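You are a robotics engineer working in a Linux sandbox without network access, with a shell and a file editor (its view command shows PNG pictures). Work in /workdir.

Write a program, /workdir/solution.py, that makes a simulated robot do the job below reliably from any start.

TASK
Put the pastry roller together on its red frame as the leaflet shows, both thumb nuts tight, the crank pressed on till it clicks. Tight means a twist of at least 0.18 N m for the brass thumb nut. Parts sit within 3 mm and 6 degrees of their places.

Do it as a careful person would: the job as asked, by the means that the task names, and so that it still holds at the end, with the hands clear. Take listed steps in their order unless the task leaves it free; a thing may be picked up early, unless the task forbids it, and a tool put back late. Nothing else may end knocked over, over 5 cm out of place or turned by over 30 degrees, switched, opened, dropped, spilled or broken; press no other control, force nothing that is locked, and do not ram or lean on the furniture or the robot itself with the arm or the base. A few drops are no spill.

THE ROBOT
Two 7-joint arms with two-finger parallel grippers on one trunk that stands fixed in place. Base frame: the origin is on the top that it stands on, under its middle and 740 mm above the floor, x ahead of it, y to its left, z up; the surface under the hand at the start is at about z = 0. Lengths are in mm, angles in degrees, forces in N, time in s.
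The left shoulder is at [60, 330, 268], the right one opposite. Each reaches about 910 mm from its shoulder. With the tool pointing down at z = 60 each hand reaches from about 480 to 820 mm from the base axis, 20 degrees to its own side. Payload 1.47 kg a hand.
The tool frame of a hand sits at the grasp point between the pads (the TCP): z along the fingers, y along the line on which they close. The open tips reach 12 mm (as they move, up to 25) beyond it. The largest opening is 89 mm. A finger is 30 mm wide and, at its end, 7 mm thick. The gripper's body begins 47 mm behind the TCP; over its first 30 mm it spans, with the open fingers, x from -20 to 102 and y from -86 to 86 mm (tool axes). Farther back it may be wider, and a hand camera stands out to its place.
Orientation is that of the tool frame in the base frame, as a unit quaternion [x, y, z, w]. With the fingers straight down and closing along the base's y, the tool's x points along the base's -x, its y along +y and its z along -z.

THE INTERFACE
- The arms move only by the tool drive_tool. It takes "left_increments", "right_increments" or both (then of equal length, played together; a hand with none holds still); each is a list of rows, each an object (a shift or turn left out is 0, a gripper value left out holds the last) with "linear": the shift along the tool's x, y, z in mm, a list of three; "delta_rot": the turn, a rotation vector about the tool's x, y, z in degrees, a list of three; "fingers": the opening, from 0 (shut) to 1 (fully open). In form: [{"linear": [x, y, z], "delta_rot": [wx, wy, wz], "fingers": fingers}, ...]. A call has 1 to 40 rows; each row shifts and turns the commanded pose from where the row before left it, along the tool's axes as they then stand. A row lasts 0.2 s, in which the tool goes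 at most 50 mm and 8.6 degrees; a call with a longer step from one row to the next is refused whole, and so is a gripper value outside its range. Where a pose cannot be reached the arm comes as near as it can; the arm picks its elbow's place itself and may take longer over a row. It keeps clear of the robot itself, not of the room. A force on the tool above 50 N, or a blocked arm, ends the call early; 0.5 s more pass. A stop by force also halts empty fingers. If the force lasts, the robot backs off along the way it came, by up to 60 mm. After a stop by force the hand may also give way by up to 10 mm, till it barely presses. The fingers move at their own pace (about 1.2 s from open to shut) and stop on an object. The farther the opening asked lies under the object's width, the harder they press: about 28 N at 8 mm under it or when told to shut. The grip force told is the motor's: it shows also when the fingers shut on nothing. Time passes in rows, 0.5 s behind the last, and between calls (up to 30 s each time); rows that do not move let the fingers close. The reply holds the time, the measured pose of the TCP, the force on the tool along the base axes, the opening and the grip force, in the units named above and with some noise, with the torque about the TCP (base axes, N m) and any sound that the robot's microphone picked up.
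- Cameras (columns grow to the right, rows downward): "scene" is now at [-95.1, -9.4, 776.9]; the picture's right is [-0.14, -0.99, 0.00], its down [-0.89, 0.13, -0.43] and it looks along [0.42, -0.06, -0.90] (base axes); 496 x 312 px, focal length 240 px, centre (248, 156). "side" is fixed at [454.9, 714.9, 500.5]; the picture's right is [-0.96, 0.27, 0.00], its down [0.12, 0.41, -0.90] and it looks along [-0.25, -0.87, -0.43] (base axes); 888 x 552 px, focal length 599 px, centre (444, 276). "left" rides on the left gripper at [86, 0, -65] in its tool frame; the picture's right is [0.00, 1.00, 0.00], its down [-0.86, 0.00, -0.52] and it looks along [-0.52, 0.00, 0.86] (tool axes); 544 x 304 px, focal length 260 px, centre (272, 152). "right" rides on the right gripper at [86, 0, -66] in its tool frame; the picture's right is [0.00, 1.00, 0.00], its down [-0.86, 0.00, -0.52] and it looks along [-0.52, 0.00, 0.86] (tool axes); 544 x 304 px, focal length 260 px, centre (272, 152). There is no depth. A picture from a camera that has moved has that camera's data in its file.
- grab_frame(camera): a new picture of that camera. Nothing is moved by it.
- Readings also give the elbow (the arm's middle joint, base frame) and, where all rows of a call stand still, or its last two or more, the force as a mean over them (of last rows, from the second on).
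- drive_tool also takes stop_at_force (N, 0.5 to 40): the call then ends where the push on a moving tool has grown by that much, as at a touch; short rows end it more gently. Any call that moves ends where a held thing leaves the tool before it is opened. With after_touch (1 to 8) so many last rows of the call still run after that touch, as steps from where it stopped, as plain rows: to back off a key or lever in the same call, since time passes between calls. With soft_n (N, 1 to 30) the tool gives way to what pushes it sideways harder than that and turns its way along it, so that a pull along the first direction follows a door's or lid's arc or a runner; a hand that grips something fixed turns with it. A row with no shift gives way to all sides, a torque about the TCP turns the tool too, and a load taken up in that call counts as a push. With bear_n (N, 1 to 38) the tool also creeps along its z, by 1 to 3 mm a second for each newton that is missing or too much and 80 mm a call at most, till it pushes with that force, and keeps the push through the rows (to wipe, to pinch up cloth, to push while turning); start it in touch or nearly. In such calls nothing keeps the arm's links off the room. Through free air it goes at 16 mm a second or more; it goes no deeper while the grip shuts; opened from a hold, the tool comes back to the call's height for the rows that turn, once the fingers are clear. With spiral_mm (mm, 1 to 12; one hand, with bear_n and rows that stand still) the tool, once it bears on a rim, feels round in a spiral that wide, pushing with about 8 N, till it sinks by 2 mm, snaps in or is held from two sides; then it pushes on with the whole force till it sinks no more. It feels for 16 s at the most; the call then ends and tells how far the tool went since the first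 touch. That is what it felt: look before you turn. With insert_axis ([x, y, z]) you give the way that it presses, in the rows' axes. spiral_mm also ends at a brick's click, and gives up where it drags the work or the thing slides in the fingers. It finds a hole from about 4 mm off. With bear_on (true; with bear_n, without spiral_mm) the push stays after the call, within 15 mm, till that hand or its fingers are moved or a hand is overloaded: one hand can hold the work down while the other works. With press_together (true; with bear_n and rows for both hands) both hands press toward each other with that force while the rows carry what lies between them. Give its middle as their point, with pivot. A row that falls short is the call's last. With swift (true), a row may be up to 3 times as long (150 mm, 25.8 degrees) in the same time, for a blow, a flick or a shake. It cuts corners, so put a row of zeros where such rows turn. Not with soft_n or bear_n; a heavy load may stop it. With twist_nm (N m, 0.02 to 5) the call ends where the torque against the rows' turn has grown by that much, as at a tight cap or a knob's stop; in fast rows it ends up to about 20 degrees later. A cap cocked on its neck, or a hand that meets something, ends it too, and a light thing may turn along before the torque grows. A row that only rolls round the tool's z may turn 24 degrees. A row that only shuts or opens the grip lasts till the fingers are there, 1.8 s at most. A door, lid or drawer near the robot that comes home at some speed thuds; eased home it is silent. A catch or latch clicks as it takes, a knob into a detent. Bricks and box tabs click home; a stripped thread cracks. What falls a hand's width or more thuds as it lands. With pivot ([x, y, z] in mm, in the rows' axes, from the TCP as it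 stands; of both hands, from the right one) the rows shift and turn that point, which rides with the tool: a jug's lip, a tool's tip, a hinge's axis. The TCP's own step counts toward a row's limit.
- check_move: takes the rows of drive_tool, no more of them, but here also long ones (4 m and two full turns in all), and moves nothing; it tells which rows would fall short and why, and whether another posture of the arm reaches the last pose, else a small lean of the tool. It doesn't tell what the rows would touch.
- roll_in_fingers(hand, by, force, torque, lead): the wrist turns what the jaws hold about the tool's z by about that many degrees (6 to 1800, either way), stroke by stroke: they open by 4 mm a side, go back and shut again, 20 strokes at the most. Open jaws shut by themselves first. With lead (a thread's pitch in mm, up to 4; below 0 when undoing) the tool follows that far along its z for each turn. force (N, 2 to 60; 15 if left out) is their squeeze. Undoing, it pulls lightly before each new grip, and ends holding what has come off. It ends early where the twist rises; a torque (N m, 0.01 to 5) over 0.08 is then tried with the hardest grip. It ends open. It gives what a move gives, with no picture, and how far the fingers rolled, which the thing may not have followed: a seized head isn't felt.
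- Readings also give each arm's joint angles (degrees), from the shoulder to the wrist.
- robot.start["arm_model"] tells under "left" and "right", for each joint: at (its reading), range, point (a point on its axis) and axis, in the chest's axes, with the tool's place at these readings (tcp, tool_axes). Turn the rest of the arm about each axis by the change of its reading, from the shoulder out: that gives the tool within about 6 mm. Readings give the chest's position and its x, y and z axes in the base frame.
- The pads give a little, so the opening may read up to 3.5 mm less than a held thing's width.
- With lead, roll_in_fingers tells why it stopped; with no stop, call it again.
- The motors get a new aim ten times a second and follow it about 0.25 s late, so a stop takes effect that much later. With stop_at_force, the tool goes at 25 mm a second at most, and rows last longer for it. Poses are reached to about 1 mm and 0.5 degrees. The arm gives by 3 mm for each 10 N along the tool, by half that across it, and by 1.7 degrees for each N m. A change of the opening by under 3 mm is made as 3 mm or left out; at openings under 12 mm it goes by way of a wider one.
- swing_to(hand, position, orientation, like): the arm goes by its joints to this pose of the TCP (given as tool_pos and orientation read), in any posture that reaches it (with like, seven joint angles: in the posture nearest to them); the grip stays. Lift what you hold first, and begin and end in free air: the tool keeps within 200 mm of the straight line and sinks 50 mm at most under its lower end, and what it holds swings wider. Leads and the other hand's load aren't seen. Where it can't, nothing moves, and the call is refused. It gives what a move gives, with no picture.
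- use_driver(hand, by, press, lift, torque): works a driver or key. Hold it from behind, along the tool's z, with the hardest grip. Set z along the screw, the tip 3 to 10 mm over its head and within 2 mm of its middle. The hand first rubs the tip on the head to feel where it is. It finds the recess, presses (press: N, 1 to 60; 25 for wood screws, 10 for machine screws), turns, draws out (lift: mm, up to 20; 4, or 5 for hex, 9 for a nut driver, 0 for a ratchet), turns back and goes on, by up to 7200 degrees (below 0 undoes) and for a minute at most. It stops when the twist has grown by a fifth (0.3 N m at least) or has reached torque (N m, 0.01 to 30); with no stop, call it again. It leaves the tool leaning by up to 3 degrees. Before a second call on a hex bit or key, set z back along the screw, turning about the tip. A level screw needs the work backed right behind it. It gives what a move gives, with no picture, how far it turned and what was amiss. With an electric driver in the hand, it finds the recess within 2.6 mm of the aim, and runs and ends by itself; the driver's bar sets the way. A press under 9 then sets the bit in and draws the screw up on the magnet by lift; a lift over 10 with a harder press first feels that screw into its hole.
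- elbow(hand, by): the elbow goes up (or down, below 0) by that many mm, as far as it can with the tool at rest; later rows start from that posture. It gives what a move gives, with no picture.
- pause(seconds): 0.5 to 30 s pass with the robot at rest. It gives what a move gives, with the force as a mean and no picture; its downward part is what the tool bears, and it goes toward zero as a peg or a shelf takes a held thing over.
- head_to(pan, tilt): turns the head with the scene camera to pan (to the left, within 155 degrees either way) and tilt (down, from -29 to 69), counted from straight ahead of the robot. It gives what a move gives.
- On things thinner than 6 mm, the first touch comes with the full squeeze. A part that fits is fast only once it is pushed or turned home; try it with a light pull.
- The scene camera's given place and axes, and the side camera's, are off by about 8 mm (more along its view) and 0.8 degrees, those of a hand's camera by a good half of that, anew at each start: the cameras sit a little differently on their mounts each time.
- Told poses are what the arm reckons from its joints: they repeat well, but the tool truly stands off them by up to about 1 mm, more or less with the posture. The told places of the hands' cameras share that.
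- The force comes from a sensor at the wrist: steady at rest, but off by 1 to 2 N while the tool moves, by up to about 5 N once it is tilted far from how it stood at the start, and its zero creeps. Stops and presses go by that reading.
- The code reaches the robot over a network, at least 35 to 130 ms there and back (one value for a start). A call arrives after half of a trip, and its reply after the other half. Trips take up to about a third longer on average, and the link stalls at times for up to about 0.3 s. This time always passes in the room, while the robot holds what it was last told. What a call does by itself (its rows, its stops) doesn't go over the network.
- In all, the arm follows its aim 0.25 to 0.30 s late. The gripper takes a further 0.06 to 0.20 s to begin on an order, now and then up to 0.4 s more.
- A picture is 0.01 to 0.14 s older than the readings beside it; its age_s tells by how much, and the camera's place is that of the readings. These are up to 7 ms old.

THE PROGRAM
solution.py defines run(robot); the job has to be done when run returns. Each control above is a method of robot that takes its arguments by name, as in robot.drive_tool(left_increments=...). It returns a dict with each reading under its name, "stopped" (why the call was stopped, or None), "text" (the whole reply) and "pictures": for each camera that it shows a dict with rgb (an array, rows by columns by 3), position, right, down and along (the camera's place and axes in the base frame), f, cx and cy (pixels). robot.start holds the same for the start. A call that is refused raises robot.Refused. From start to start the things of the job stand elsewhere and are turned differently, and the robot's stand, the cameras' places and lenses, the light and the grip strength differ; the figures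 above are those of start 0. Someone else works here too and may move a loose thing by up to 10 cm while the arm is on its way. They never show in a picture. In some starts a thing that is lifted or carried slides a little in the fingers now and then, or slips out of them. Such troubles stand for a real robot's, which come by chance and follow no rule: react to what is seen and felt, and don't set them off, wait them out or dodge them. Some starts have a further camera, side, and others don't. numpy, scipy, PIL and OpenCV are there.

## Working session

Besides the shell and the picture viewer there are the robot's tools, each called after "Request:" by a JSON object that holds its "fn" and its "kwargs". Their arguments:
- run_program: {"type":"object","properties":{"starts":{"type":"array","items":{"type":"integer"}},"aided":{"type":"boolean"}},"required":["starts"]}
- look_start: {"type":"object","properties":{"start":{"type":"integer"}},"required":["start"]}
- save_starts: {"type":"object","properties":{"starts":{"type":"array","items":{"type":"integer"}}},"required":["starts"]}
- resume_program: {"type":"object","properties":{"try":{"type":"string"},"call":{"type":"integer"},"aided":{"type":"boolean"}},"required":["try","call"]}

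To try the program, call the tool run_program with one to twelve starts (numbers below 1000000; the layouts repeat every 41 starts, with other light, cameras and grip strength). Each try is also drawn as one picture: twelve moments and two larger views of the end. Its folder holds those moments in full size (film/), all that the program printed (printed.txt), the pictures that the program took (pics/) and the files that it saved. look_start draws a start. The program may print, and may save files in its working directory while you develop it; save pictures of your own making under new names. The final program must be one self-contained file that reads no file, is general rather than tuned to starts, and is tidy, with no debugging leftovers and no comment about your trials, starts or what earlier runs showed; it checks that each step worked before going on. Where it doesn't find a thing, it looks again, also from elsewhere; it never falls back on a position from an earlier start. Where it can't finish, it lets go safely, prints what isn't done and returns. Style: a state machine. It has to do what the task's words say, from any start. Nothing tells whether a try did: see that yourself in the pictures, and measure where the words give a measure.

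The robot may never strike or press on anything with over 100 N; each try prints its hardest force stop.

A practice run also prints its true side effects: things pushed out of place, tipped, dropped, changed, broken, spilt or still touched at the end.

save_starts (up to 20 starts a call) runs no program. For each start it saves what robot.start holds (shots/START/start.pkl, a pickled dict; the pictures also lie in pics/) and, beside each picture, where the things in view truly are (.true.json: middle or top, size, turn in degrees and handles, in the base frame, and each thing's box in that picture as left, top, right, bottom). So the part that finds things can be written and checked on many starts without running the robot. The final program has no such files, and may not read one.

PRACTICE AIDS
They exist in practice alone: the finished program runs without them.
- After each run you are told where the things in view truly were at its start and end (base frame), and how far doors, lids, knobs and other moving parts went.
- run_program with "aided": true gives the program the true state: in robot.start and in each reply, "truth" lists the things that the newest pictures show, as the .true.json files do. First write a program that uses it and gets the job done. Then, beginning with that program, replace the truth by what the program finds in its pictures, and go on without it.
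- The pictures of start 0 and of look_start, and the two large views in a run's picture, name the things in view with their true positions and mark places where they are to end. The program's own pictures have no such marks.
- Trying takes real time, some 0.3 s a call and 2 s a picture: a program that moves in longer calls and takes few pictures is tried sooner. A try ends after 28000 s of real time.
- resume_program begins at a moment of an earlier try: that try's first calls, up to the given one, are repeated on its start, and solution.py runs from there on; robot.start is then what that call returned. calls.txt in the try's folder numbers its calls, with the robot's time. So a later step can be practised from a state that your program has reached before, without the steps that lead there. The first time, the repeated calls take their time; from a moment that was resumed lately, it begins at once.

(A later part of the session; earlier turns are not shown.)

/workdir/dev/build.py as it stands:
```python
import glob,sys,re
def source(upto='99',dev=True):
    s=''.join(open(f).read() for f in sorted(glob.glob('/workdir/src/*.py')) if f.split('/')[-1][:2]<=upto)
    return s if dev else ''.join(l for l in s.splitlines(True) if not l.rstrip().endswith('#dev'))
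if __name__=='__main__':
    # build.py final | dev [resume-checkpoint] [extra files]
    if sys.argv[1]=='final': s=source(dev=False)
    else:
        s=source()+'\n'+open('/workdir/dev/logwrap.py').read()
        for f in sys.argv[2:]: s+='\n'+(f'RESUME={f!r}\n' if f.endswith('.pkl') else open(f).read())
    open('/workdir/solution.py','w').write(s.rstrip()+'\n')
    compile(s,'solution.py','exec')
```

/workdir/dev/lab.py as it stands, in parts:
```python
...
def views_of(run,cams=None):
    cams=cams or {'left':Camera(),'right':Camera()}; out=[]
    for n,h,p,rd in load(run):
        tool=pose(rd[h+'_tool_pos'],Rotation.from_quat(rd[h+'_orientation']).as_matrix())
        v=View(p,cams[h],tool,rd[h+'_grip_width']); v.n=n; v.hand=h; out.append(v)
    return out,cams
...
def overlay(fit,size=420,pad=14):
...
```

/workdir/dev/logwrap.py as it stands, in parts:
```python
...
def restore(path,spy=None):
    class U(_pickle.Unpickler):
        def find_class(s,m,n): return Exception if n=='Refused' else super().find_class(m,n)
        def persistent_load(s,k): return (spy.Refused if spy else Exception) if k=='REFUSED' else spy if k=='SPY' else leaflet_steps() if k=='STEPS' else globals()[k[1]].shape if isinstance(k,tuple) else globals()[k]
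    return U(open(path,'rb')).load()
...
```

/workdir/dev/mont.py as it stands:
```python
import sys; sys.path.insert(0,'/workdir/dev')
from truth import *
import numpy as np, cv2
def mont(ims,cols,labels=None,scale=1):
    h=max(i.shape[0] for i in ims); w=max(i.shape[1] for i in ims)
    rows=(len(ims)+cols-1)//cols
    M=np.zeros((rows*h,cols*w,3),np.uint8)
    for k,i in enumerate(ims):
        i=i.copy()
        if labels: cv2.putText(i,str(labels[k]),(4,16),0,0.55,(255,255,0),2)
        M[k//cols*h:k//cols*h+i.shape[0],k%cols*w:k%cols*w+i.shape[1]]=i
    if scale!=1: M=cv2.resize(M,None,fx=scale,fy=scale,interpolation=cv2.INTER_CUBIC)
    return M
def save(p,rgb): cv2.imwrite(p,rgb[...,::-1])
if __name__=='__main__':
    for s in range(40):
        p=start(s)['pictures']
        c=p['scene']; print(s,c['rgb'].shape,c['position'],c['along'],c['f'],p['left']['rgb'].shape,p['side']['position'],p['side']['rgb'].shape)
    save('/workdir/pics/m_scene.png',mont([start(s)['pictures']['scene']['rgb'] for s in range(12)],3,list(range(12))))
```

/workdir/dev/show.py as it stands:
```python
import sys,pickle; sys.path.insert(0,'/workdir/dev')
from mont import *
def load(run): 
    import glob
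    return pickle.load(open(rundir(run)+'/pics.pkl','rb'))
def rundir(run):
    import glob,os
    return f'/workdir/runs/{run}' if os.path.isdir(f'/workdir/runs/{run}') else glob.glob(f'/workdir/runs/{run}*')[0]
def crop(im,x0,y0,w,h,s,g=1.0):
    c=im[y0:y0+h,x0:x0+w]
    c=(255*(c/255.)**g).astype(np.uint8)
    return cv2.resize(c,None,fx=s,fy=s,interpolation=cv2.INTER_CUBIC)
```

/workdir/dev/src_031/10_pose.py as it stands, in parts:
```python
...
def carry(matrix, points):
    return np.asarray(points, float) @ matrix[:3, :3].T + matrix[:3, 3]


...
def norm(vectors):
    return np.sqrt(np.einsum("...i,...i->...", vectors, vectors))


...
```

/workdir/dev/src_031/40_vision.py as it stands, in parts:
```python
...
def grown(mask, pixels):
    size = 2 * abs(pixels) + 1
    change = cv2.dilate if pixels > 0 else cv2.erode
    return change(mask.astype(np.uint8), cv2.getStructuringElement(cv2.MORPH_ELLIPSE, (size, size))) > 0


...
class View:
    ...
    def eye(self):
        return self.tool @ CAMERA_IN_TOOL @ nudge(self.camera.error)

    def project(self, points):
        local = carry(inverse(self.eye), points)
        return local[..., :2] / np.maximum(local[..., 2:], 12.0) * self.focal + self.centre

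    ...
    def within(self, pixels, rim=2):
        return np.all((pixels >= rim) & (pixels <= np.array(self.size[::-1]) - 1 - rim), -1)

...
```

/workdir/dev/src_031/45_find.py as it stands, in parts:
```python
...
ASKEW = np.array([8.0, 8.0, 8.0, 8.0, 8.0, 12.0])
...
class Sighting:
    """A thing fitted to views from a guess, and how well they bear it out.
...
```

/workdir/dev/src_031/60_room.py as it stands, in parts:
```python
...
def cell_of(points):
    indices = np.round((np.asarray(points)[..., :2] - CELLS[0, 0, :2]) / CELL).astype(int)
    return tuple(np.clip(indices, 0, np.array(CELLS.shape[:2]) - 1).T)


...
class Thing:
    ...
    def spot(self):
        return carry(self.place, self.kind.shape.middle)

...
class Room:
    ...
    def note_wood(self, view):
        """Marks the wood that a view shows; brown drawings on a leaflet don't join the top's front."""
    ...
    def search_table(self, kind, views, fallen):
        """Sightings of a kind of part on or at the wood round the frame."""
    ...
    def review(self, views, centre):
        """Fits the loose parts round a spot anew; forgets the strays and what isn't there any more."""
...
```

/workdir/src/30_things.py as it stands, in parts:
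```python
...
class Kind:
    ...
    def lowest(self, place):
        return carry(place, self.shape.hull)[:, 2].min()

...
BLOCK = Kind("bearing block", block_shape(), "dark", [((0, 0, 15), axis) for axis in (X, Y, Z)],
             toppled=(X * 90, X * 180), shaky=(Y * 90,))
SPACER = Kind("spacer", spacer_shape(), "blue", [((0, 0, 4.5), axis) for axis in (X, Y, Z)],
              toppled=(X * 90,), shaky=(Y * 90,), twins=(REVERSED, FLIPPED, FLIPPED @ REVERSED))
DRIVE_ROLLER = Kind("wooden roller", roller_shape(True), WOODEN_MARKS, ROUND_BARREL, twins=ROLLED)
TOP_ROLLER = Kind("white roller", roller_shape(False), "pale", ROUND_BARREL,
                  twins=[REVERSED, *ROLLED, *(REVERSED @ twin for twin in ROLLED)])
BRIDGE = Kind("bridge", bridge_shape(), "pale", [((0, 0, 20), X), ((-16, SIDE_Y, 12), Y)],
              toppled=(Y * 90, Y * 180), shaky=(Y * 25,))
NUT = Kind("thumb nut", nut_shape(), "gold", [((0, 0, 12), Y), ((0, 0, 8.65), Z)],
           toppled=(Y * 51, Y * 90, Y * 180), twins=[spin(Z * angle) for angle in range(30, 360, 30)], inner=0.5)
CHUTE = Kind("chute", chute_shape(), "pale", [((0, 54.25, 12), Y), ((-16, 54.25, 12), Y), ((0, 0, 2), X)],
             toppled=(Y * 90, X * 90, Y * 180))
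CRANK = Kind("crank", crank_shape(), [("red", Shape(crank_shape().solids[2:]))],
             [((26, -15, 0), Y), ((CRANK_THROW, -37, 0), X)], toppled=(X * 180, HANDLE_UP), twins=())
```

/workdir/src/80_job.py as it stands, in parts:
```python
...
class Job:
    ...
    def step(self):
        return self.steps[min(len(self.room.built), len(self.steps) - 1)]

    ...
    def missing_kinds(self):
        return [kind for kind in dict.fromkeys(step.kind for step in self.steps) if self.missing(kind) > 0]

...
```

```bash
cd /workdir && grep -n "sighting thumb nut" runs/032_*/out.txt | awk -F'[][]' '$2>70' | cut -c1-200 | head -60
```

```text
runs/032_start35/out.txt:317:  [354] sighting thumb nut [368.96 212.8    8.61] [-0. -0.  1.] 0.67 1
runs/032_start35/out.txt:318:  [354] sighting thumb nut [102.02  37.16   8.6 ] [-0.  0. -1.] 0.54 0
runs/032_start35/out.txt:319:  [354] sighting thumb nut [365.37 340.11  12.57] [-1.  0. -0.] 0.51 0
runs/032_start35/out.txt:320:  [354] sighting thumb nut [296.56 342.22   8.65] [-0.  0.  1.] 0.34 0
runs/032_start38/out.txt:515:  [610] sighting thumb nut [158.53 -93.27   8.64] [ 0. -0.  1.] 0.85 0
runs/032_start38/out.txt:516:  [610] sighting thumb nut [121.81 -13.09   8.58] [ 0. -0.  1.] 0.78 1
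runs/032_start38/out.txt:517:  [610] sighting thumb nut [447.77 262.8   12.57] [-1.  0.  0.] 0.52 0
runs/032_start38/out.txt:518:  [610] sighting thumb nut [364.38 192.49  12.56] [-1.  0.  0.] 0.51 0
runs/032_start38/out.txt:519:  [610] sighting thumb nut [271.58 149.29  12.56] [-1.  0. -0.] 0.45 0
runs/032_start38/out.txt:589:  [691] sighting thumb nut [ 319.82 -190.02  155.26] [0.   0.01 1.  ] 0.75 0
runs/032_start38/out.txt:595:  [707] sighting thumb nut [ 367.08 -605.28   12.56] [-1. -0.  0.] 0.65 0
runs/032_start39/out.txt:635:  [694] sighting thumb nut [320.16  24.58   8.63] [ 0. -0.  1.] 0.8 0
runs/032_start39/out.txt:636:  [694] sighting thumb nut [446.61 413.54  12.59] [-1.  0.  0.] 0.58 0
runs/032_start39/out.txt:637:  [694] sighting thumb nut [380.73 331.77  12.55] [-1.  0.  0.] 0.51 0
runs/032_start39/out.txt:638:  [694] sighting thumb nut [271.69 298.13  12.51] [-1. -0. -0.] 0.32 0
runs/032_start39/out.txt:639:  [694] sighting thumb nut [267.19 324.63  12.59] [-1. -0.  0.] 0.31 0
runs/032_start39/out.txt:678:  [749] sighting thumb nut [327.27  80.53  12.54] [-1. -0.  0.] 0.64 0
runs/032_start39/out.txt:679:  [749] sighting thumb nut [380.11 342.99   8.66] [ 0.  0. -1.] 0.41 0
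runs/032_start39/out.txt:689:  [760] sighting thumb nut [325.66  82.48   8.64] [-0.  0. -1.] 0.48 0
runs/032_start39/out.txt:690:  [760] sighting thumb nut [294.42 301.51  12.53] [-1. -0. -0.] 0.42 0
runs/032_start39/out.txt:691:  [760] sighting thumb nut [274.49 339.46  12.55] [-1. -0.  0.] 0.34 0
runs/032_start39/out.txt:700:  [774] sighting thumb nut [355.99 111.45  12.52] [-1.  0. -0.] 0.65 0
runs/032_start39/out.txt:701:  [774] sighting thumb nut [448.94 413.97  12.6 ] [-1.  0.  0.] 0.53 0
runs/032_start39/out.txt:702:  [774] sighting thumb nut [274.56 308.09  12.56] [-1.  0.  0.] 0.32 0
runs/032_start39/out.txt:714:  [791] sighting thumb nut [448.29 413.64  12.57] [-1.  0.  0.] 0.57 0
runs/032_start39/out.txt:715:  [791] sighting thumb nut [355.02 111.62  12.5 ] [-1. -0.  0.] 0.55 0
runs/032_start39/out.txt:716:  [791] sighting thumb nut [418.29 309.76  12.56] [-1.  0.  0.] 0.44 0
runs/032_start39/out.txt:717:  [791] sighting thumb nut [267.62 324.97  12.58] [-1. -0.  0.] 0.42 0
runs/032_start39/out.txt:718:  [791] sighting thumb nut [291.28 306.68  12.56] [-1. -0. -0.] 0.29 0
runs/032_start39/out.txt:728:  [804] sighting thumb nut [356.28 103.9    8.64] [-0.  0. -1.] 0.58 0
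runs/032_start39/out.txt:729:  [804] sighting thumb nut [578.12 383.19   8.69] [-0.  0. -1.] 0.32 0
runs/032_start39/out.txt:730:  [804] sighting thumb nut [430.94 337.51  12.54] [-1. -0. -0.] 0.15 0
runs/032_start39/out.txt:731:  [804] sighting thumb nut [292.75 339.94  12.53] [-1.  0.  0.] 0.13 0
runs/032_start39/out.txt:732:  [804] sighting thumb nut [455.66 342.17  12.56] [-1. -0. -0.] 0.1 0
runs/032_start39/out.txt:743:  [818] sighting thumb nut [270.54 329.86  12.56] [-1. -0. -0.] 0.68 0
runs/032_start39/out.txt:744:  [818] sighting thumb nut [417.78 307.62  12.56] [-1. -0.  0.] 0.64 0
runs/032_start39/out.txt:745:  [818] sighting thumb nut [447.64 413.28  12.56] [-1.  0.  0.] 0.53 0
runs/032_start39/out.txt:746:  [818] sighting thumb nut [356.02 115.04   8.62] [-0.  0.  1.] 0.52 0
runs/032_start39/out.txt:757:  [830] sighting thumb nut [359.2  112.43  12.53] [-1. -0. -0.] 0.5 1
runs/032_start39/out.txt:758:  [830] sighting thumb nut [424.02 337.29  12.55] [-1.  0. -0.] 0.39 0
runs/032_start39/out.txt:759:  [830] sighting thumb nut [415.25 316.17  12.55] [-1.  0. -0.] 0.39 0
runs/032_start39/out.txt:760:  [830] sighting thumb nut [352.05 334.1   12.57] [-1.  0.  0.] 0.28 0
runs/032_start39/out.txt:768:  [845] sighting thumb nut [379.48 150.29   8.72] [ 0. -0. -1.] 0.5 0
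runs/032_start39/out.txt:777:  [859] sighting thumb nut [449.73 417.76   8.67] [-0.  0.  1.] 0.54 0
runs/032_start39/out.txt:778:  [859] sighting thumb nut [403.06 187.58   8.6 ] [ 0. -0. -1.] 0.46 0
runs/032_start39/out.txt:779:  [859] sighting thumb nut [266.26 328.02   8.66] [-0.  0.  1.] 0.37 0
runs/032_start39/out.txt:780:  [859] sighting thumb nut [291.27 305.62  12.55] [-1. -0. -0.] 0.37 0
runs/032_start39/out.txt:791:  [870] sighting thumb nut [405.37 191.18   8.64] [-0.  0.  1.] 0.56 1
runs/032_start39/out.txt:792:  [870] sighting thumb nut [347.07 314.34  12.55] [-1. -0. -0.] 0.36 0
runs/032_start39/out.txt:793:  [870] sighting thumb nut [300.83 321.3   12.57] [-1.  0. -0.] 0.27 0
runs/032_start39/out.txt:797:  [878] sighting thumb nut [402.42 187.55   8.59] [-0. -0.  1.] 0.57 0
runs/032_start39/out.txt:798:  [878] sighting thumb nut [351.16 341.32  12.6 ] [-1. -0.  0.] 0.3 0
runs/032_start39/out.txt:934:  [1009] sighting thumb nut [ 341.61 -301.23    8.64] [ 0.  0. -1.] 0.83 0
runs/032_start39/out.txt:935:  [1009] sighting thumb nut [318.9  -40.22 156.16] [0.02 0.01 1.  ] 0.82 0
runs/032_start39/out.txt:936:  [1009] sighting thumb nut [316.72 -38.5  154.51] [0.   0.02 1.  ] 0.75 0
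runs/032_start39/out.txt:937:  [1009] sighting thumb nut [279.92 -10.58 125.25] [-1.   -0.    0.01] 0.65 0
runs/032_start60/out.txt:561:  [672] sighting thumb nut [ 405.57 -141.61    8.53] [-0.  0.  1.] 0.66 0
runs/032_start60/out.txt:623:  [742] sighting thumb nut [439.45   7.27   8.66] [-0.  0. -1.] 0.75 0
runs/032_start60/out.txt:624:  [742] sighting thumb nut [358.44 283.31  12.56] [-1.  0.  0.] 0.53 0
runs/032_start60/out.txt:625:  [742] sighting thumb nut [281.51 288.21  12.56] [-1.  0.  0.] 0.4 0
```

```bash
cd /workdir && cat dev/t_stock.py dev/t_room.py dev/bench.py | head -120
```

```text
exec(open('/workdir/dev/lab.py').read())
import glob,os,pickle
from multiprocessing import Pool
class S: n=0
SPY=S(); OUT=[]
def log(*a): OUT.append(' '.join(str(round(float(x),2)) if isinstance(x,(float,np.floating)) else str(x) for x in a))
def one(run):
    res=[]; cps=sorted(glob.glob(f'/workdir/runs/{run}/cp/*_find.pkl')); P=load(run)
    for cp in cps[:int(sys.argv[2])]:
        job=restore(cp); n=int(os.path.basename(cp)[:4]); room=job.room
        if job.last_seen is None: continue
        V,_=views_of(run,{h:a.camera for h,a in job.arms.items()})
        views=[v for v in V if v.n>n][:2]; target=job.last_seen*(1,1,0); kind=job.step.kind
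        OUT.clear(); t=time.time()
        for v in views: room.note_wood(v)
        before=list(room.loose); room.review(views,target); gone=[t_ for t_ in before if t_ not in room.loose]; known=list(room.loose)
        s=[f for k in job.missing_kinds() for f in room.search_table(k,views,True)]
        job.note_things(s,views,0.5); room.note_strays(views,target)
        truth=[tr for p in P if p[0]==views[-1].n for tr in p[3]['truth'] or [] if 'centre' in tr]
        def near(t_):
            if not truth: return ''
            b=min(truth,key=lambda tr:norm(np.array(tr['centre'])-t_.spot)); return f"(true {b['name'][-12:]} {norm(np.array(b['centre'])-t_.spot):.0f} off, z {b['centre'][2]:.0f} tilt {b.get('tilt')})"
        res.append(f"{run} {n} {kind.name} {time.time()-t:.0f}s GONE {[(g.kind.name,g.spot.round().tolist(),near(g)) for g in gone]} NEW "+'; '.join(f"{getattr(t_,'colour','')} {t_.kind.name} {t_.spot.round()} {near(t_)}" for t_ in room.loose if t_ not in known))
    return res
runs=[os.path.basename(d) for d in sorted(glob.glob(f'/workdir/runs/{sys.argv[1]}*'))]
with Pool(4) as p:
    for r in p.imap(one,runs): print('\n'.join(r))
exec(open('/workdir/dev/lab.py').read())
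import glob
def mapof(room,T=()):
    im=np.zeros(room.bare.shape+(3,),np.uint8)+60; im[room.bare]=(170,130,80)
    im[cell_of(room.strange)]=(255,255,0); im[cell_of(room.cloud())]=(255,0,0)
    b=room.backdrop; im[cell_of(b[b[:,2]<130])]=(0,0,255)
    im=cv2.resize(im,None,fx=2,fy=2,interpolation=cv2.INTER_NEAREST)
    for t in T:
        if 'leaflet' in t['name'] or 'sheet' in t['name']:
            c=np.array(t.get('centre',t.get('top'))); print(t['name'],c,t['size'],t['yaw'])
            i,j=cell_of(c); cv2.circle(im,(2*int(j),2*int(i)),4,(0,255,0),-1)
    return im[::-1,::-1].copy()
if __name__=='__main__':
    ims=[];lab=[]
    for d in sorted(glob.glob(f'/workdir/runs/{sys.argv[1]}_*')):
        f=sorted(glob.glob(d+'/cp/*choose.pkl'))
        if not f: continue
        job=restore(f[0]); T={t['name']:t for s in load(d.split('/')[-1])[:14] for t in s[3].get('truth') or []}
        print(d,job.room.frame[:2,3]); job.room.outline(); ims.append(mapof(job.room,T.values())); lab.append(d[-7:])
    save('/workdir/pics/a.png',mont(ims,3,lab,1.0))
# per-view detection bench: bench.py KINDS(comma of first letters) [every] [runs glob]
exec(open('/workdir/dev/lab.py').read())
import glob,os,multiprocessing
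NAMES={'bearing block':BLOCK,'roller spacer':SPACER,'wooden drive roller':DRIVE_ROLLER,'white top roller':TOP_ROLLER,'roller bridge':BRIDGE,'brass thumb nut':NUT,'feed chute':CHUTE,'roller crank':CRANK}
def cases(run):
    cps=sorted(glob.glob(f'/workdir/runs/{run}/cp/*.pkl')); cps=[c for c in cps if 'survey' not in c and 'calibrate' not in c]
    if not cps: return
    job=restore(cps[-1]); cams={h:a.camera for h,a in job.arms.items()}
    if not all(c.calibrated for c in cams.values()): return
    V,_=views_of(run,cams); P=load(run); seen=set()
    for v,p in zip(V,P):
        T=p[3].get('truth') or []
        n=sum(t['name'] in NAMES and t['centre'][2]>50 and abs(t['centre'][0]-job.room.frame[0,3])<70 and abs(t['centre'][1]-job.room.frame[1,3])<130 for t in T)
        v.truth=T; v.room=job.room
        v.others=[(FRAME.shape,job.room.frame)]+[(k.shape,pl) for k,pl in job.room.built if any(norm(np.array(t['centre'])-carry(pl,k.shape.middle))<12 for t in T)]
        v.run=run
        if v.tool[2,3]>125 and not (v.opening>2 and p[3][v.hand+'_grip_force']>5): yield v
def one(run):
    out=[]
    for i,v in enumerate(cases(run)):
        if i%EVERY: continue
        for name,k in NAMES.items():
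            if name.split()[0][:3] not in KINDS and name.split()[-1][:3] not in KINDS: continue
            tr=[t for t in v.truth if t['name']==name]
            t0=time.time(); S=search(k,[v],ALL,wanted=lambda s:(s[:,0]>-30)&(abs(s[:,1]-v.room.frame[1,3])<520)&(distances_to(v.room.bare)<45)[cell_of(s)],others=v.others); dt=time.time()-t0
            for t in tr:
                c=np.array(t['centre']); 
                if c[2]>30: continue
                r=np.ptp(k.shape.hull,axis=0).max()/2; ring=c+r*np.array([[1,0,0],[-1,0,0],[0,1,0],[0,-1,0],[0,0,0]]); px=v.project(ring)
                if not v.within(px,3).all() or v.fingers(2)[tuple(px.round().astype(int).T[::-1])].any() or norm(c-v.eye[:3,3])>480: continue
                if any(o.hides(carry(inverse(at),ring),carry(inverse(at),v.eye[:3,3])).sum()>1 for o,at in v.others): continue
                g=min(S,key=lambda x:norm(x.spot-c)) if S else None
                out.append((k.name,run,v.n,'T',g.proof if g and norm(g.spot-c)<7 else 0,c,dt))
            for x in S:
                if all(norm(x.spot-np.array(t['centre']))>=7 for t in tr) and x.proof>0.3: out.append((k.name,run,v.n,"F",x.proof,x.spot,dt))
    return out
if __name__=='__main__':
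    KINDS=sys.argv[1].split(','); EVERY=int(sys.argv[2]); ALL=len(sys.argv)>4
    runs=[d.split('/')[-1] for g in sys.argv[3].split(',') for d in sorted(glob.glob(f'/workdir/runs/{g}*'))]
    with multiprocessing.Pool(2) as pool: R=sum(pool.map(one,runs,1),[])
    pickle.dump(R,open('/workdir/pics/bench.pkl','wb'))
    for k in dict.fromkeys(r[0] for r in R):
        m=np.array([r[4] for r in R if r[0]==k and r[3]=='T']); f=sorted([r for r in R if r[0]==k and r[3]=='F'],key=lambda r:-r[4])
        print(k,len(m),'hit %.2f'%(m>0.33).mean(),'pct',np.percentile(m,[5,15,30,50,80]),'false',len(f),' '.join(f'{r[1][1:3]}s{r[1].split("start")[1]}:{r[2]}={r[4]:.2f}' for r in f[:7]),'t %.2f'%np.mean([r[6] for r in R if r[0]==k]))
```

```bash
cd /workdir && cat > dev/t_f.py <<'E'
exec(open('/workdir/dev/lab.py').read())
import glob,os,pickle
from multiprocessing import Pool
class S: n=0
SPY=S()
def log(*a): pass
NAMES={'bearing block':BLOCK,'roller spacer':SPACER,'wooden drive roller':DRIVE_ROLLER,'white top roller':TOP_ROLLER,'roller bridge':BRIDGE,'brass thumb nut':NUT,'feed chute':CHUTE,'roller crank':CRANK}
def one(run):
    res=[]; cps=sorted(glob.glob(f'/workdir/runs/{run}/cp/*_find.pkl')); P=load(run)
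    for cp in cps[:int(sys.argv[2])]:
        job=restore(cp); n=int(os.path.basename(cp)[:4]); room=job.room
        if job.last_seen is None: continue
        V,_=views_of(run,{h:a.camera for h,a in job.arms.items()})
        views=[v for v in V if v.n>n][:2]; target=job.last_seen*(1,1,0); kind=job.step.kind
        if not views: continue
        for v in views: room.note_wood(v)
        room.review(views,target)
        truth=[tr for p in P if p[0] in (views[0].n,views[-1].n) for tr in p[3]['truth'] or [] if 'centre' in tr]
        for f in [f for k in job.missing_kinds() for f in room.search_table(k,views,True)]:
            if f.merit<0.42: continue
            d=min([norm(np.array(tr['centre'])-f.spot) for tr in truth if NAMES.get(tr['name']) is f.kind],default=999)
            b=min(truth,key=lambda tr:norm((np.array(tr['centre'])-f.spot)[:2]))
            cells=cell_of(carry(f.place,f.kind.cloud))
            res.append(f"{'TRUE ' if d<12 else 'false'} {run} {n} {f.kind.name} {f.spot.round()} up {f.place[2,:3]} merit {f.merit:.2f} bare {room.bare[cells].mean():.2f} inner {grown(room.bare,-1)[cells].mean():.2f} d={d:.0f} {b['name']} tilt {b.get('tilt')}")
    return res
runs=[os.path.basename(d) for g in sys.argv[1].split(',') for d in sorted(glob.glob(f'/workdir/runs/{g}*'))]
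with Pool(2) as p:
    for r in p.imap(one,runs): print('\n'.join(r),flush=True)
E
time python3 dev/t_f.py 032 14 > pics/t_f.txt; sort pics/t_f.txt | cut -c1-190
```

```text
TRUE  032_start35 346 thumb nut [102.  37.   9.] up [-0.  0. -1.] merit 0.54 bare 1.00 inner 1.00 d=1 brass thumb nut tilt 180
TRUE  032_start35 346 thumb nut [369. 213.   9.] up [-0. -0.  1.] merit 0.67 bare 1.00 inner 1.00 d=1 brass thumb nut tilt 0
TRUE  032_start35 516 chute [ 306. -346.    9.] up [-0.  0.  1.] merit 0.94 bare 1.00 inner 1.00 d=1 feed chute tilt 0
TRUE  032_start36 281 bearing block [185.  17.   8.] up [0. 1. 0.] merit 0.90 bare 1.00 inner 1.00 d=1 bearing block tilt 90
TRUE  032_start36 281 bearing block [289. 143.   8.] up [-0.  1.  0.] merit 0.88 bare 1.00 inner 1.00 d=1 bearing block tilt 90
TRUE  032_start36 458 bridge [ 391. -174.   27.] up [-1. -0. -0.] merit 0.56 bare 1.00 inner 1.00 d=1 roller bridge tilt 90
TRUE  032_start36 498 bridge [ 261. -352.   27.] up [-1.  0. -0.] merit 0.81 bare 1.00 inner 1.00 d=1 roller bridge tilt 90
TRUE  032_start36 559 bridge [ 261. -352.   28.] up [-1. -0. -0.] merit 0.76 bare 1.00 inner 1.00 d=1 roller bridge tilt 90
TRUE  032_start36 689 bridge [ 261. -351.   28.] up [-1. -0.  0.] merit 0.81 bare 1.00 inner 1.00 d=1 roller bridge tilt 90
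TRUE  032_start36 740 bridge [ 261. -350.   28.] up [-1.  0.  0.] merit 0.63 bare 1.00 inner 1.00 d=1 roller bridge tilt 90
TRUE  032_start36 860 bridge [ 263. -348.   28.] up [-1. -0. -0.] merit 0.55 bare 1.00 inner 1.00 d=4 roller bridge tilt 90
TRUE  032_start36 93 bearing block [290. 143.   8.] up [-0.  1.  0.] merit 0.90 bare 1.00 inner 1.00 d=1 bearing block tilt 90
TRUE  032_start36 93 bearing block [303. 206.  15.] up [-0.  0.  1.] merit 0.94 bare 1.00 inner 1.00 d=1 bearing block tilt 0
TRUE  032_start36 941 bridge [ 260. -351.   27.] up [-1. -0. -0.] merit 0.61 bare 1.00 inner 1.00 d=1 roller bridge tilt 90
TRUE  032_start36 974 bridge [ 261. -350.   28.] up [-1.  0.  0.] merit 0.61 bare 1.00 inner 1.00 d=1 roller bridge tilt 90
TRUE  032_start37 156 spacer [174. 116.   5.] up [ 0. -0.  1.] merit 0.74 bare 1.00 inner 1.00 d=1 roller spacer tilt 180
TRUE  032_start37 214 spacer [ 231. -267.    5.] up [ 0. -0.  1.] merit 0.88 bare 1.00 inner 1.00 d=1 roller spacer tilt 180
TRUE  032_start38 1004 crank [ 302. -491.   10.] up [-0.  0. -1.] merit 0.70 bare 1.00 inner 1.00 d=1 roller crank tilt 90
TRUE  032_start38 148 bearing block [207.  53.   7.] up [-0.  1.  0.] merit 0.80 bare 1.00 inner 1.00 d=1 bearing block tilt 90
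TRUE  032_start38 148 bearing block [256. -43.  28.] up [-1.  0. -0.] merit 0.67 bare 1.00 inner 1.00 d=1 bearing block tilt 90
TRUE  032_start38 354 bearing block [ 306. -127.    8.] up [-0.  1.  0.] merit 0.80 bare 1.00 inner 1.00 d=1 bearing block tilt 90
TRUE  032_start38 354 bearing block [208.  52.   8.] up [ 0.  1. -0.] merit 0.66 bare 1.00 inner 1.00 d=3 bearing block tilt 90
TRUE  032_start38 603 thumb nut [122. -13.   9.] up [ 0. -0.  1.] merit 0.78 bare 1.00 inner 1.00 d=0 brass thumb nut tilt 0
TRUE  032_start38 603 thumb nut [159. -93.   9.] up [ 0. -0.  1.] merit 0.85 bare 1.00 inner 1.00 d=1 brass thumb nut tilt 0
TRUE  032_start38 68 bearing block [ 136. -188.   15.] up [ 0. -0.  1.] merit 0.73 bare 1.00 inner 1.00 d=0 bearing block tilt 0
TRUE  032_start38 68 bearing block [ 199. -287.   15.] up [ 0. -0. -1.] merit 0.75 bare 1.00 inner 1.00 d=1 bearing block tilt 0
TRUE  032_start38 68 bearing block [ 428. -222.   15.] up [-0.  0.  1.] merit 0.80 bare 1.00 inner 1.00 d=2 bearing block tilt 0
TRUE  032_start38 68 bearing block [256. -43.  27.] up [-1.  0. -0.] merit 0.76 bare 1.00 inner 1.00 d=0 bearing block tilt 90
TRUE  032_start38 715 crank [ 419. -622.   10.] up [-0.  0.  1.] merit 0.77 bare 0.98 inner 0.95 d=1 roller crank tilt 90
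TRUE  032_start38 854 crank [ 407. -654.    9.] up [-0. -0. -1.] merit 0.70 bare 1.00 inner 1.00 d=1 roller crank tilt 90
TRUE  032_start38 940 crank [ 367. -532.   10.] up [-0.  0. -1.] merit 0.69 bare 1.00 inner 1.00 d=1 roller crank tilt 90
TRUE  032_start38 971 crank [ 326. -517.   10.] up [-0.  0. -1.] merit 0.65 bare 1.00 inner 1.00 d=1 roller crank tilt 90
TRUE  032_start39 132 bearing block [347.  12.   8.] up [-0.  1. -0.] merit 0.68 bare 1.00 inner 1.00 d=4 bearing block tilt 89
TRUE  032_start39 132 bearing block [396. 139.  15.] up [-0. -0.  1.] merit 0.91 bare 1.00 inner 1.00 d=1 bearing block tilt 0
TRUE  032_start39 132 bearing block [470. -48.   8.] up [ 0.  1. -0.] merit 0.85 bare 1.00 inner 1.00 d=1 bearing block tilt 90
TRUE  032_start39 224 spacer [175.  -6.   4.] up [-0. -0.  1.] merit 0.94 bare 1.00 inner 1.00 d=2 roller spacer tilt 0
TRUE  032_start39 224 spacer [208.  96.   4.] up [ 0. -0.  1.] merit 0.96 bare 1.00 inner 1.00 d=1 roller spacer tilt 180
TRUE  032_start39 283 spacer [ 211. -187.    4.] up [-0. -0.  1.] merit 0.93 bare 1.00 inner 1.00 d=1 roller spacer tilt 180
TRUE  032_start39 347 bearing block [347.  13.   8.] up [0. 1. 0.] merit 0.65 bare 1.00 inner 1.00 d=4 bearing block tilt 89
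TRUE  032_start39 347 bearing block [389. 283.   8.] up [ 0.  1. -0.] merit 0.87 bare 0.99 inner 0.94 d=2 bearing block tilt 90
TRUE  032_start39 459 bearing block [366. 105.   7.] up [0. 1. 0.] merit 0.71 bare 1.00 inner 1.00 d=1 bearing block tilt 90
TRUE  032_start39 576 bridge [286. 214.  12.] up [ 0. -0.  1.] merit 0.92 bare 1.00 inner 1.00 d=2 roller bridge tilt 0
TRUE  032_start39 608 bridge [290. 199.  12.] up [-0. -0.  1.] merit 0.87 bare 1.00 inner 1.00 d=1 roller bridge tilt 0
TRUE  032_start39 64 bearing block [346.  37.  15.] up [0. 0. 1.] merit 0.92 bare 1.00 inner 1.00 d=2 bearing block tilt 0
TRUE  032_start39 64 bearing block [396. 138.  15.] up [ 0. -0.  1.] merit 0.91 bare 1.00 inner 1.00 d=2 bearing block tilt 0
TRUE  032_start39 64 bearing block [431.  18.  15.] up [-0. -0.  1.] merit 0.94 bare 1.00 inner 1.00 d=2 bearing block tilt 0
TRUE  032_start39 64 bearing block [454. -95.   8.] up [-0.  1.  0.] merit 0.60 bare 1.00 inner 1.00 d=11 bearing block tilt 90
TRUE  032_start39 683 thumb nut [320.  25.   9.] up [ 0. -0.  1.] merit 0.80 bare 1.00 inner 1.00 d=1 brass thumb nut tilt 0
TRUE  032_start39 740 thumb nut [328.  81.  12.] up [-0.78  0.    0.63] merit 0.85 bare 1.00 inner 1.00 d=2 brass thumb nut tilt 47
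TRUE  032_start39 753 thumb nut [328.  80.  12.] up [-0.78 -0.    0.63] merit 0.87 bare 1.00 inner 1.00 d=2 brass thumb nut tilt 47
TRUE  032_start39 767 thumb nut [357. 111.  12.] up [-0.78  0.    0.63] merit 0.86 bare 1.00 inner 1.00 d=2 brass thumb nut tilt 49
TRUE  032_start39 78 bearing block [346.  37.  15.] up [-0. -0.  1.] merit 0.93 bare 1.00 inner 1.00 d=2 bearing block tilt 0
TRUE  032_start39 78 bearing block [396. 138.  15.] up [ 0. -0.  1.] merit 0.91 bare 1.00 inner 1.00 d=2 bearing block tilt 0
TRUE  032_start39 78 bearing block [431.  19.  15.] up [-0. -0.  1.] merit 0.93 bare 1.00 inner 1.00 d=2 bearing block tilt 0
TRUE  032_start39 78 bearing block [470. -49.   8.] up [-0.  1. -0.] merit 0.89 bare 1.00 inner 1.00 d=1 bearing block tilt 90
TRUE  032_start39 782 thumb nut [356. 112.  11.] up [-0.78  0.    0.63] merit 0.62 bare 1.00 inner 1.00 d=1 brass thumb nut tilt 49
TRUE  032_start60 1033 crank [ 213. -529.   23.] up [-0.24 -0.97 -0.  ] merit 0.44 bare 1.00 inner 1.00 d=1 roller crank tilt 17
TRUE  032_start60 191 spacer [248.  15.   4.] up [ 0. -0.  1.] merit 0.85 bare 1.00 inner 1.00 d=1 roller spacer tilt 0
TRUE  032_start60 399 bearing block [114. 175.   8.] up [ 0.  1. -0.] merit 0.77 bare 1.00 inner 1.00 d=1 bearing block tilt 90
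TRUE  032_start60 399 bearing block [391. -30.   8.] up [-0.  1.  0.] merit 0.77 bare 1.00 inner 1.00 d=1 bearing block tilt 90
TRUE  032_start60 568 white roller [ 325. -306.   18.] up [-0.  0.  1.] merit 0.71 bare 1.00 inner 1.00 d=1 white top roller tilt 90
TRUE  032_start60 664 thumb nut [ 406. -142.    9.] up [-0.  0.  1.] merit 0.66 bare 1.00 inner 1.00 d=1 brass thumb nut tilt 180
TRUE  032_start60 68 bearing block [ 453. -141.   15.] up [-0. -0.  1.] merit 0.71 bare 1.00 inner 1.00 d=1 bearing block tilt 0
TRUE  032_start60 68 bearing block [118. 188.  15.] up [ 0. -0.  1.] merit 0.69 bare 1.00 inner 1.00 d=1 bearing block tilt 0
TRUE  032_start60 68 bearing block [253.  94.  15.] up [ 0. -0.  1.] merit 0.74 bare 1.00 inner 1.00 d=0 bearing block tilt 0
TRUE  032_start60 68 bearing block [391. -29.   7.] up [-0.  1. -0.] merit 0.85 bare 1.00 inner 1.00 d=1 bearing block tilt 90
TRUE  032_start60 734 thumb nut [439.   7.   9.] up [-0.  0. -1.] merit 0.75 bare 1.00 inner 1.00 d=1 brass thumb nut tilt 180
TRUE  032_start60 814 thumb nut [556. 107.   9.] up [ 0. -0. -1.] merit 0.83 bare 1.00 inner 1.00 d=1 brass thumb nut tilt 180
TRUE  032_start63 211 spacer [ 348. -101.    4.] up [ 0. -0.  1.] merit 0.79 bare 1.00 inner 1.00 d=2 roller spacer tilt 0
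TRUE  032_start63 211 spacer [193.  40.   8.] up [-0.  1. -0.] merit 0.74 bare 1.00 inner 1.00 d=1 roller spacer tilt 90
TRUE  032_start63 345 bearing block [552. -22.   8.] up [ 0.  1. -0.] merit 0.68 bare 1.00 inner 1.00 d=2 bearing block tilt 90
TRUE  032_start63 68 bearing block [280.  15.  15.] up [0. 0. 1.] merit 0.67 bare 1.00 inner 1.00 d=1 bearing block tilt 0
TRUE  032_start63 68 bearing block [553. -20.   7.] up [-0.  1. -0.] merit 0.83 bare 1.00 inner 1.00 d=1 bearing block tilt 90
TRUE  032_start68 122 wooden roller [ 357. -388.   17.] up [-0. -0.  1.] merit 0.58 bare 1.00 inner 1.00 d=1 wooden drive roller tilt 90
TRUE  032_start68 139 wooden roller [ 320. -398.   17.] up [-0. -0.  1.] merit 0.60 bare 1.00 inner 1.00 d=1 wooden drive roller tilt 90
TRUE  032_start68 211 spacer [ 207. -165.    4.] up [-0. -0.  1.] merit 0.83 bare 1.00 inner 1.00 d=1 roller spacer tilt 0
TRUE  032_start68 211 spacer [ 213. -328.    4.] up [ 0. -0.  1.] merit 0.89 bare 1.00 inner 1.00 d=2 roller spacer tilt 0
TRUE  032_start68 282 spacer [ 213. -328.    4.] up [0. 0. 1.] merit 0.77 bare 1.00 inner 1.00 d=1 roller spacer tilt 0
TRUE  032_start68 329 spacer [ 213. -329.    4.] up [ 0. -0.  1.] merit 0.77 bare 1.00 inner 1.00 d=1 roller spacer tilt 0
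TRUE  032_start68 452 spacer [ 213. -328.    4.] up [0. 0. 1.] merit 0.80 bare 1.00 inner 1.00 d=1 roller spacer tilt 0
TRUE  032_start68 501 spacer [ 213. -329.    4.] up [-0.  0.  1.] merit 0.81 bare 1.00 inner 1.00 d=1 roller spacer tilt 0
TRUE  032_start68 591 spacer [ 212. -328.    4.] up [-0. -0.  1.] merit 0.73 bare 1.00 inner 1.00 d=1 roller spacer tilt 0
false 032_start35 346 thumb nut [293. 339.  12.] up [-0.78 -0.    0.63] merit 0.47 bare 0.49 inner 0.29 d=147 brass thumb nut tilt 0
false 032_start35 346 thumb nut [365. 340.  13.] up [-1.  0. -0.] merit 0.51 bare 0.15 inner 0.01 d=127 brass thumb nut tilt 0
false 032_start35 516 chute [ 203. -512.    9.] up [-0.  0. -1.] merit 0.48 bare 0.34 inner 0.27 d=195 roller crank tilt 90
false 032_start36 281 bearing block [384. 315.  15.] up [-0. -0. -1.] merit 0.46 bare 0.16 inner 0.02 d=198 yellow stamp shell tilt 0
false 032_start36 281 bearing block [410. 332.   8.] up [-0.  1.  0.] merit 0.48 bare 0.41 inner 0.22 d=225 yellow stamp button tilt 0
false 032_start38 1004 crank [ 592. -197.   10.] up [0. 0. 1.] merit 0.42 bare 1.00 inner 1.00 d=413 bearing block tilt 0
false 032_start38 1036 crank [ 374. -327.   10.] up [ 0. -0.  1.] merit 0.44 bare 1.00 inner 1.00 d=228 brass thumb nut tilt 0
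false 032_start38 148 bearing block [434. 168.  15.] up [ 0.  0. -1.] merit 0.51 bare 0.12 inner 0.02 d=256 green stamp shell tilt 0
false 032_start38 603 thumb nut [272. 149.  13.] up [-1.  0. -0.] merit 0.45 bare 0.64 inner 0.38 d=221 orange stamp shell tilt 0
false 032_start38 603 thumb nut [292. 205.  12.] up [-0.78  0.    0.63] merit 0.42 bare 1.00 inner 0.94 d=276 orange stamp shell tilt 0
false 032_start38 603 thumb nut [376. 182.  12.] up [-0.78  0.    0.63] merit 0.51 bare 0.38 inner 0.15 d=320 orange stamp shell tilt 0
false 032_start38 603 thumb nut [448. 263.  13.] up [-1.  0.  0.] merit 0.52 bare 0.72 inner 0.43 d=427 orange stamp shell tilt 0
false 032_start38 68 bearing block [466. 183.   8.] up [ 0.  1. -0.] merit 0.50 bare 0.65 inner 0.49 d=309 yellow stamp shell tilt 0
false 032_start38 715 crank [ 286. -327.   10.] up [ 0. -0. -1.] merit 0.52 bare 1.00 inner 1.00 d=323 bearing block tilt 0
false 032_start38 854 crank [ 287. -327.   10.] up [ 0. -0. -1.] merit 0.46 bare 1.00 inner 1.00 d=349 bearing block tilt 0
false 032_start38 940 crank [ 286. -327.   10.] up [-0. -0. -1.] merit 0.44 bare 1.00 inner 1.00 d=221 bearing block tilt 0
false 032_start38 971 crank [ 543. -264.   23.] up [-0.24 -0.97  0.  ] merit 0.46 bare 1.00 inner 1.00 d=333 brass thumb nut tilt 0
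false 032_start39 459 bearing block [447. 321.   8.] up [ 0.  1. -0.] merit 0.54 bare 0.13 inner 0.01 d=232 green stamp shell tilt 0
false 032_start39 459 bearing block [585. 430.  15.] up [-0.  0. -1.] merit 0.50 bare 0.00 inner 0.00 d=393 green stamp shell tilt 0
false 032_start39 683 thumb nut [273. 299.  11.] up [-0.78 -0.    0.63] merit 0.49 bare 0.95 inner 0.82 d=278 orange stamp shell tilt 0
false 032_start39 683 thumb nut [379. 333.  12.] up [-0.78 -0.    0.63] merit 0.58 bare 0.46 inner 0.21 d=313 yellow stamp shell tilt 0
false 032_start39 683 thumb nut [421. 328.  12.] up [-0.78 -0.    0.63] merit 0.57 bare 0.44 inner 0.17 d=319 yellow stamp shell tilt 0
false 032_start39 683 thumb nut [447. 414.  13.] up [-1.  0.  0.] merit 0.58 bare 0.60 inner 0.26 d=409 yellow stamp shell tilt 0
false 032_start39 740 thumb nut [348. 314.  12.] up [-0.78 -0.    0.63] merit 0.47 bare 0.39 inner 0.14 d=233 orange stamp shell tilt 0
false 032_start39 740 thumb nut [376. 338.  12.] up [-0.78  0.    0.63] merit 0.47 bare 0.43 inner 0.17 d=260 orange stamp shell tilt 0
false 032_start39 753 thumb nut [294. 303.  12.] up [-0.78  0.    0.63] merit 0.54 bare 1.00 inner 1.00 d=223 orange stamp shell tilt 0
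false 032_start39 767 thumb nut [354. 310.  12.] up [-0.78 -0.    0.63] merit 0.50 bare 0.44 inner 0.17 d=198 yellow stamp shell tilt 0
false 032_start39 767 thumb nut [448. 298.  12.] up [-0.78 -0.    0.63] merit 0.47 bare 0.50 inner 0.19 d=208 green stamp shell tilt 0
false 032_start39 767 thumb nut [449. 414.  13.] up [-1.  0.  0.] merit 0.53 bare 0.54 inner 0.20 d=316 green stamp shell tilt 0
false 032_start39 782 thumb nut [289. 301.  12.] up [-0.78  0.    0.63] merit 0.44 bare 1.00 inner 1.00 d=201 orange stamp shell tilt 0
false 032_start39 782 thumb nut [418. 310.  13.] up [-1.  0.  0.] merit 0.44 bare 0.57 inner 0.21 d=208 green stamp shell tilt 0
false 032_start39 782 thumb nut [448. 414.  13.] up [-1.  0.  0.] merit 0.57 bare 0.70 inner 0.26 d=316 green stamp shell tilt 0
false 032_start60 1033 crank [ 589. -171.   10.] up [ 0. -0.  1.] merit 0.47 bare 0.00 inner 0.00 d=519 brass thumb nut tilt 0
false 032_start60 1264 crank [ 540. -222.   23.] up [-0.24 -0.97 -0.  ] merit 0.43 bare 0.12 inner 0.02 d=448 pastry roller leaflet tilt 0
false 032_start60 1264 crank [353. -80.  10.] up [-0.  0.  1.] merit 0.48 bare 1.00 inner 1.00 d=471 bearing block tilt 0
false 032_start60 1291 crank [ 546. -216.   23.] up [-0.24 -0.97 -0.  ] merit 0.45 bare 0.01 inner 0.00 d=457 pastry roller leaflet tilt 0
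false 032_start60 1309 crank [ 534. -282.   23.] up [-0.24 -0.97 -0.  ] merit 0.43 bare 0.19 inner 0.04 d=405 pastry roller leaflet tilt 0
false 032_start60 1309 crank [ 913. -135.   10.] up [ 0. -0.  1.] merit 0.43 bare 0.00 inner 0.00 d=803 pastry roller leaflet tilt 0
false 032_start60 68 bearing block [441. 272.   8.] up [0. 1. 0.] merit 0.44 bare 0.08 inner 0.01 d=259 brass thumb nut tilt 0
false 032_start60 734 thumb nut [263. 276.  12.] up [-0.78 -0.    0.63] merit 0.53 bare 0.21 inner 0.04 d=321 yellow stamp shell tilt 0
false 032_start60 734 thumb nut [358. 283.  13.] up [-1.  0.  0.] merit 0.53 bare 0.11 inner 0.05 d=287 yellow stamp shell tilt 0
false 032_start60 814 thumb nut [263. 279.  12.] up [-0.78 -0.    0.63] merit 0.49 bare 0.29 inner 0.08 d=339 brass thumb nut tilt 180
false 032_start60 814 thumb nut [293. 255.  13.] up [-1. -0. -0.] merit 0.46 bare 0.51 inner 0.25 d=301 brass thumb nut tilt 180
false 032_start60 814 thumb nut [343. 280.  13.] up [-1. -0.  0.] merit 0.48 bare 0.49 inner 0.25 d=274 brass thumb nut tilt 180
false 032_start63 68 bearing block [ 214. -221.   15.] up [ 0. -0. -1.] merit 0.66 bare 1.00 inner 1.00 d=26 bearing block tilt 0
real	1m53.681s
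user	3m41.201s
sys	0m2.192s
```

```bash
cd /workdir && cat dev/show.py | head -60; cat > dev/t_d.py <<'E'
exec(open('/workdir/dev/lab.py').read())
class S: n=0
SPY=S()
run='032_start60'
job=restore(f'/workdir/runs/{run}/cp/1033_find.pkl'); room=job.room
V,_=views_of(run,{h:a.camera for h,a in job.arms.items()})
P=load(run)
print([t for p in P if 1033<p[0]<1045 for t in p[3]['truth'] if t['name']=='roller crank'][0])
ims=[]
c=np.array([213,-529,23.])
vs=[v for v in V if v.n>1033 and v.within(v.project(c[None]),30).all() and norm(v.eye[:3,3]-c)<420]
print([v.n for v in vs])
for views in (vs[:2],vs[2:4],vs[4:6],vs[6:8]):
  for f in room.search_table(CRANK,views,True):
    if norm(f.spot-c)<30:
        print(f.spot,f.place[2,:3],f.merit,f.likeness,f.fit.support,f.fit.detail,f.filled,f.apart); ims+=overlay(f.fit,300)
save('/workdir/pics/a.png',mont(ims,4,None,1.0))
E
python3 dev/t_d.py
```

```text
import sys,pickle; sys.path.insert(0,'/workdir/dev')
from mont import *
def load(run): 
    import glob
    return pickle.load(open(rundir(run)+'/pics.pkl','rb'))
def rundir(run):
    import glob,os
    return f'/workdir/runs/{run}' if os.path.isdir(f'/workdir/runs/{run}') else glob.glob(f'/workdir/runs/{run}*')[0]
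def crop(im,x0,y0,w,h,s,g=1.0):
    c=im[y0:y0+h,x0:x0+w]
    c=(255*(c/255.)**g).astype(np.uint8)
    return cv2.resize(c,None,fx=s,fy=s,interpolation=cv2.INTER_CUBIC)
{'name': 'roller crank', 'centre': [214.0, -530.0, 23.0], 'size': [72.0, 20.0, 56.0], 'yaw': -115.0, 'tilt': 17, 'foot_top_z': [-15.0, 60.0]}
[1038, 1043, 1048, 1053, 1056, 1062, 1069, 1073, 1166, 1178, 1201, 1206, 1210, 1215, 1400, 1405]
[ 213.08 -529.03   23.32] [-0.24 -0.97 -0.  ] 0.43957610075792614 0.43957610075792614 0.4496672467703443 0.3992115167082533 0.8879736408566722 0.8860931899641578
[ 212.66 -529.03   23.31] [-0.24 -0.97 -0.  ] 0.47102994479174565 0.47102994479174565 0.5306623259864067 0.23250042001310112 0.8990415335463259 0.8865719819238219
[ 213.61 -529.01   23.41] [-0.24 -0.97 -0.  ] 0.5445788696797018 0.5445788696797018 0.5598477814546435 0.48350322257993456 0.8875140607424072 0.9160785886126706
[ 214.08 -529.45   23.22] [-0.24 -0.97 -0.  ] 0.45679090811224476 0.45679090811224476 0.445802945917381 0.5007427568916998 0.9415887850467289 0.8380557648831953
```

View /workdir/pics/a.png

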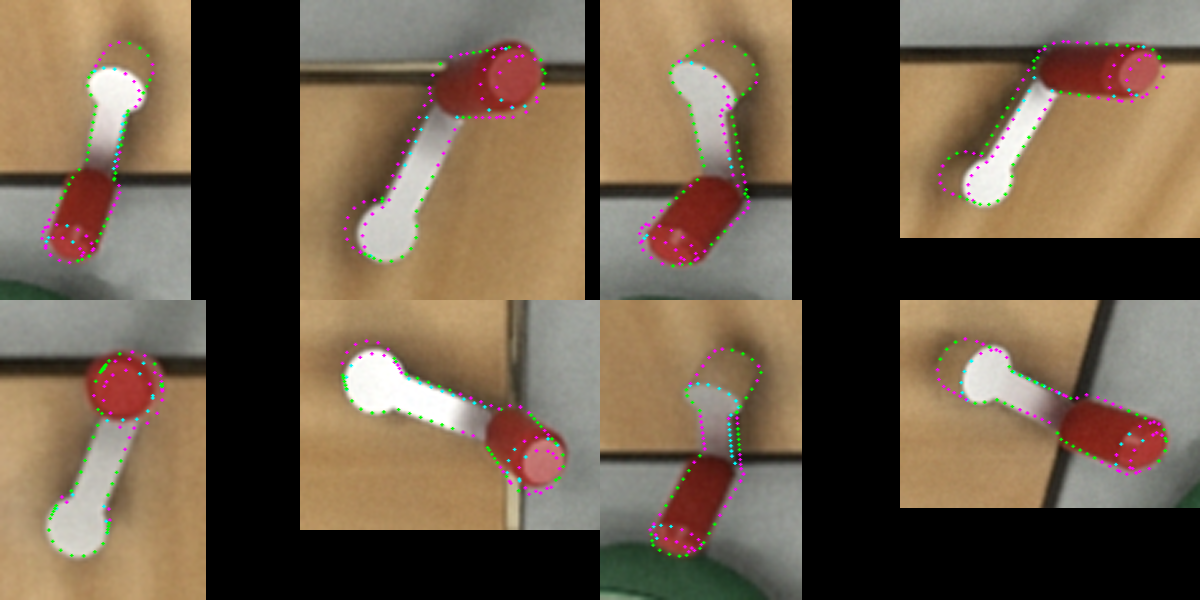

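```bash
cd /workdir && cat > dev/t_d2.py <<'E'
exec(open('/workdir/dev/t_d.py').read().split('for views in')[0])
for views in (vs[:2],vs[2:4],vs[4:6],vs[6:8]):
  for f in room.search_table(CRANK,views,True):
    if norm(f.spot-c)<30:
        g=Sighting(CRANK,f.place,views,ASKEW/2,reaches=(4,2.5,1.5,1.5))
        print(round(f.merit,2),round(g.merit,2),g.place[2,:3],g.spot,CRANK.lowest(g.place))
E
python3 dev/t_d2.py; grep -h "roller crank" /dev/null; python3 - <<'E'
import pickle,glob,collections
c=collections.Counter()
for f in glob.glob('/workdir/runs/0[23]*/pics.pkl'):
    s=set()
    for n,h,p,rd in pickle.load(open(f,'rb')):
        for t in rd.get('truth') or []:
            if t['name']=='roller crank' and t['centre'][2]<40: s.add((t['centre'][2],t['tilt']))
    for k in s: c[k]+=1
print(c)
E
```

```text
{'name': 'roller crank', 'centre': [214.0, -530.0, 23.0], 'size': [72.0, 20.0, 56.0], 'yaw': -115.0, 'tilt': 17, 'foot_top_z': [-15.0, 60.0]}
[1038, 1043, 1048, 1053, 1056, 1062, 1069, 1073, 1166, 1178, 1201, 1206, 1210, 1215, 1400, 1405]
0.44 0.65 [-0.28 -0.95 -0.12] [ 213.56 -529.1    22.5 ] -2.276313530472968
0.47 0.76 [-0.28 -0.95 -0.12] [ 213.74 -528.96   23.06] -1.6971457325344437
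0.54 0.78 [-0.26 -0.96 -0.12] [ 214.31 -529.45   23.24] -1.1890472987358045
0.46 0.7 [-0.26 -0.96 -0.12] [ 214.59 -528.75   24.01] -0.34357850019758995
Counter({(10.0, 90): 49, (23.0, 14): 1, (23.0, 17): 1})
```

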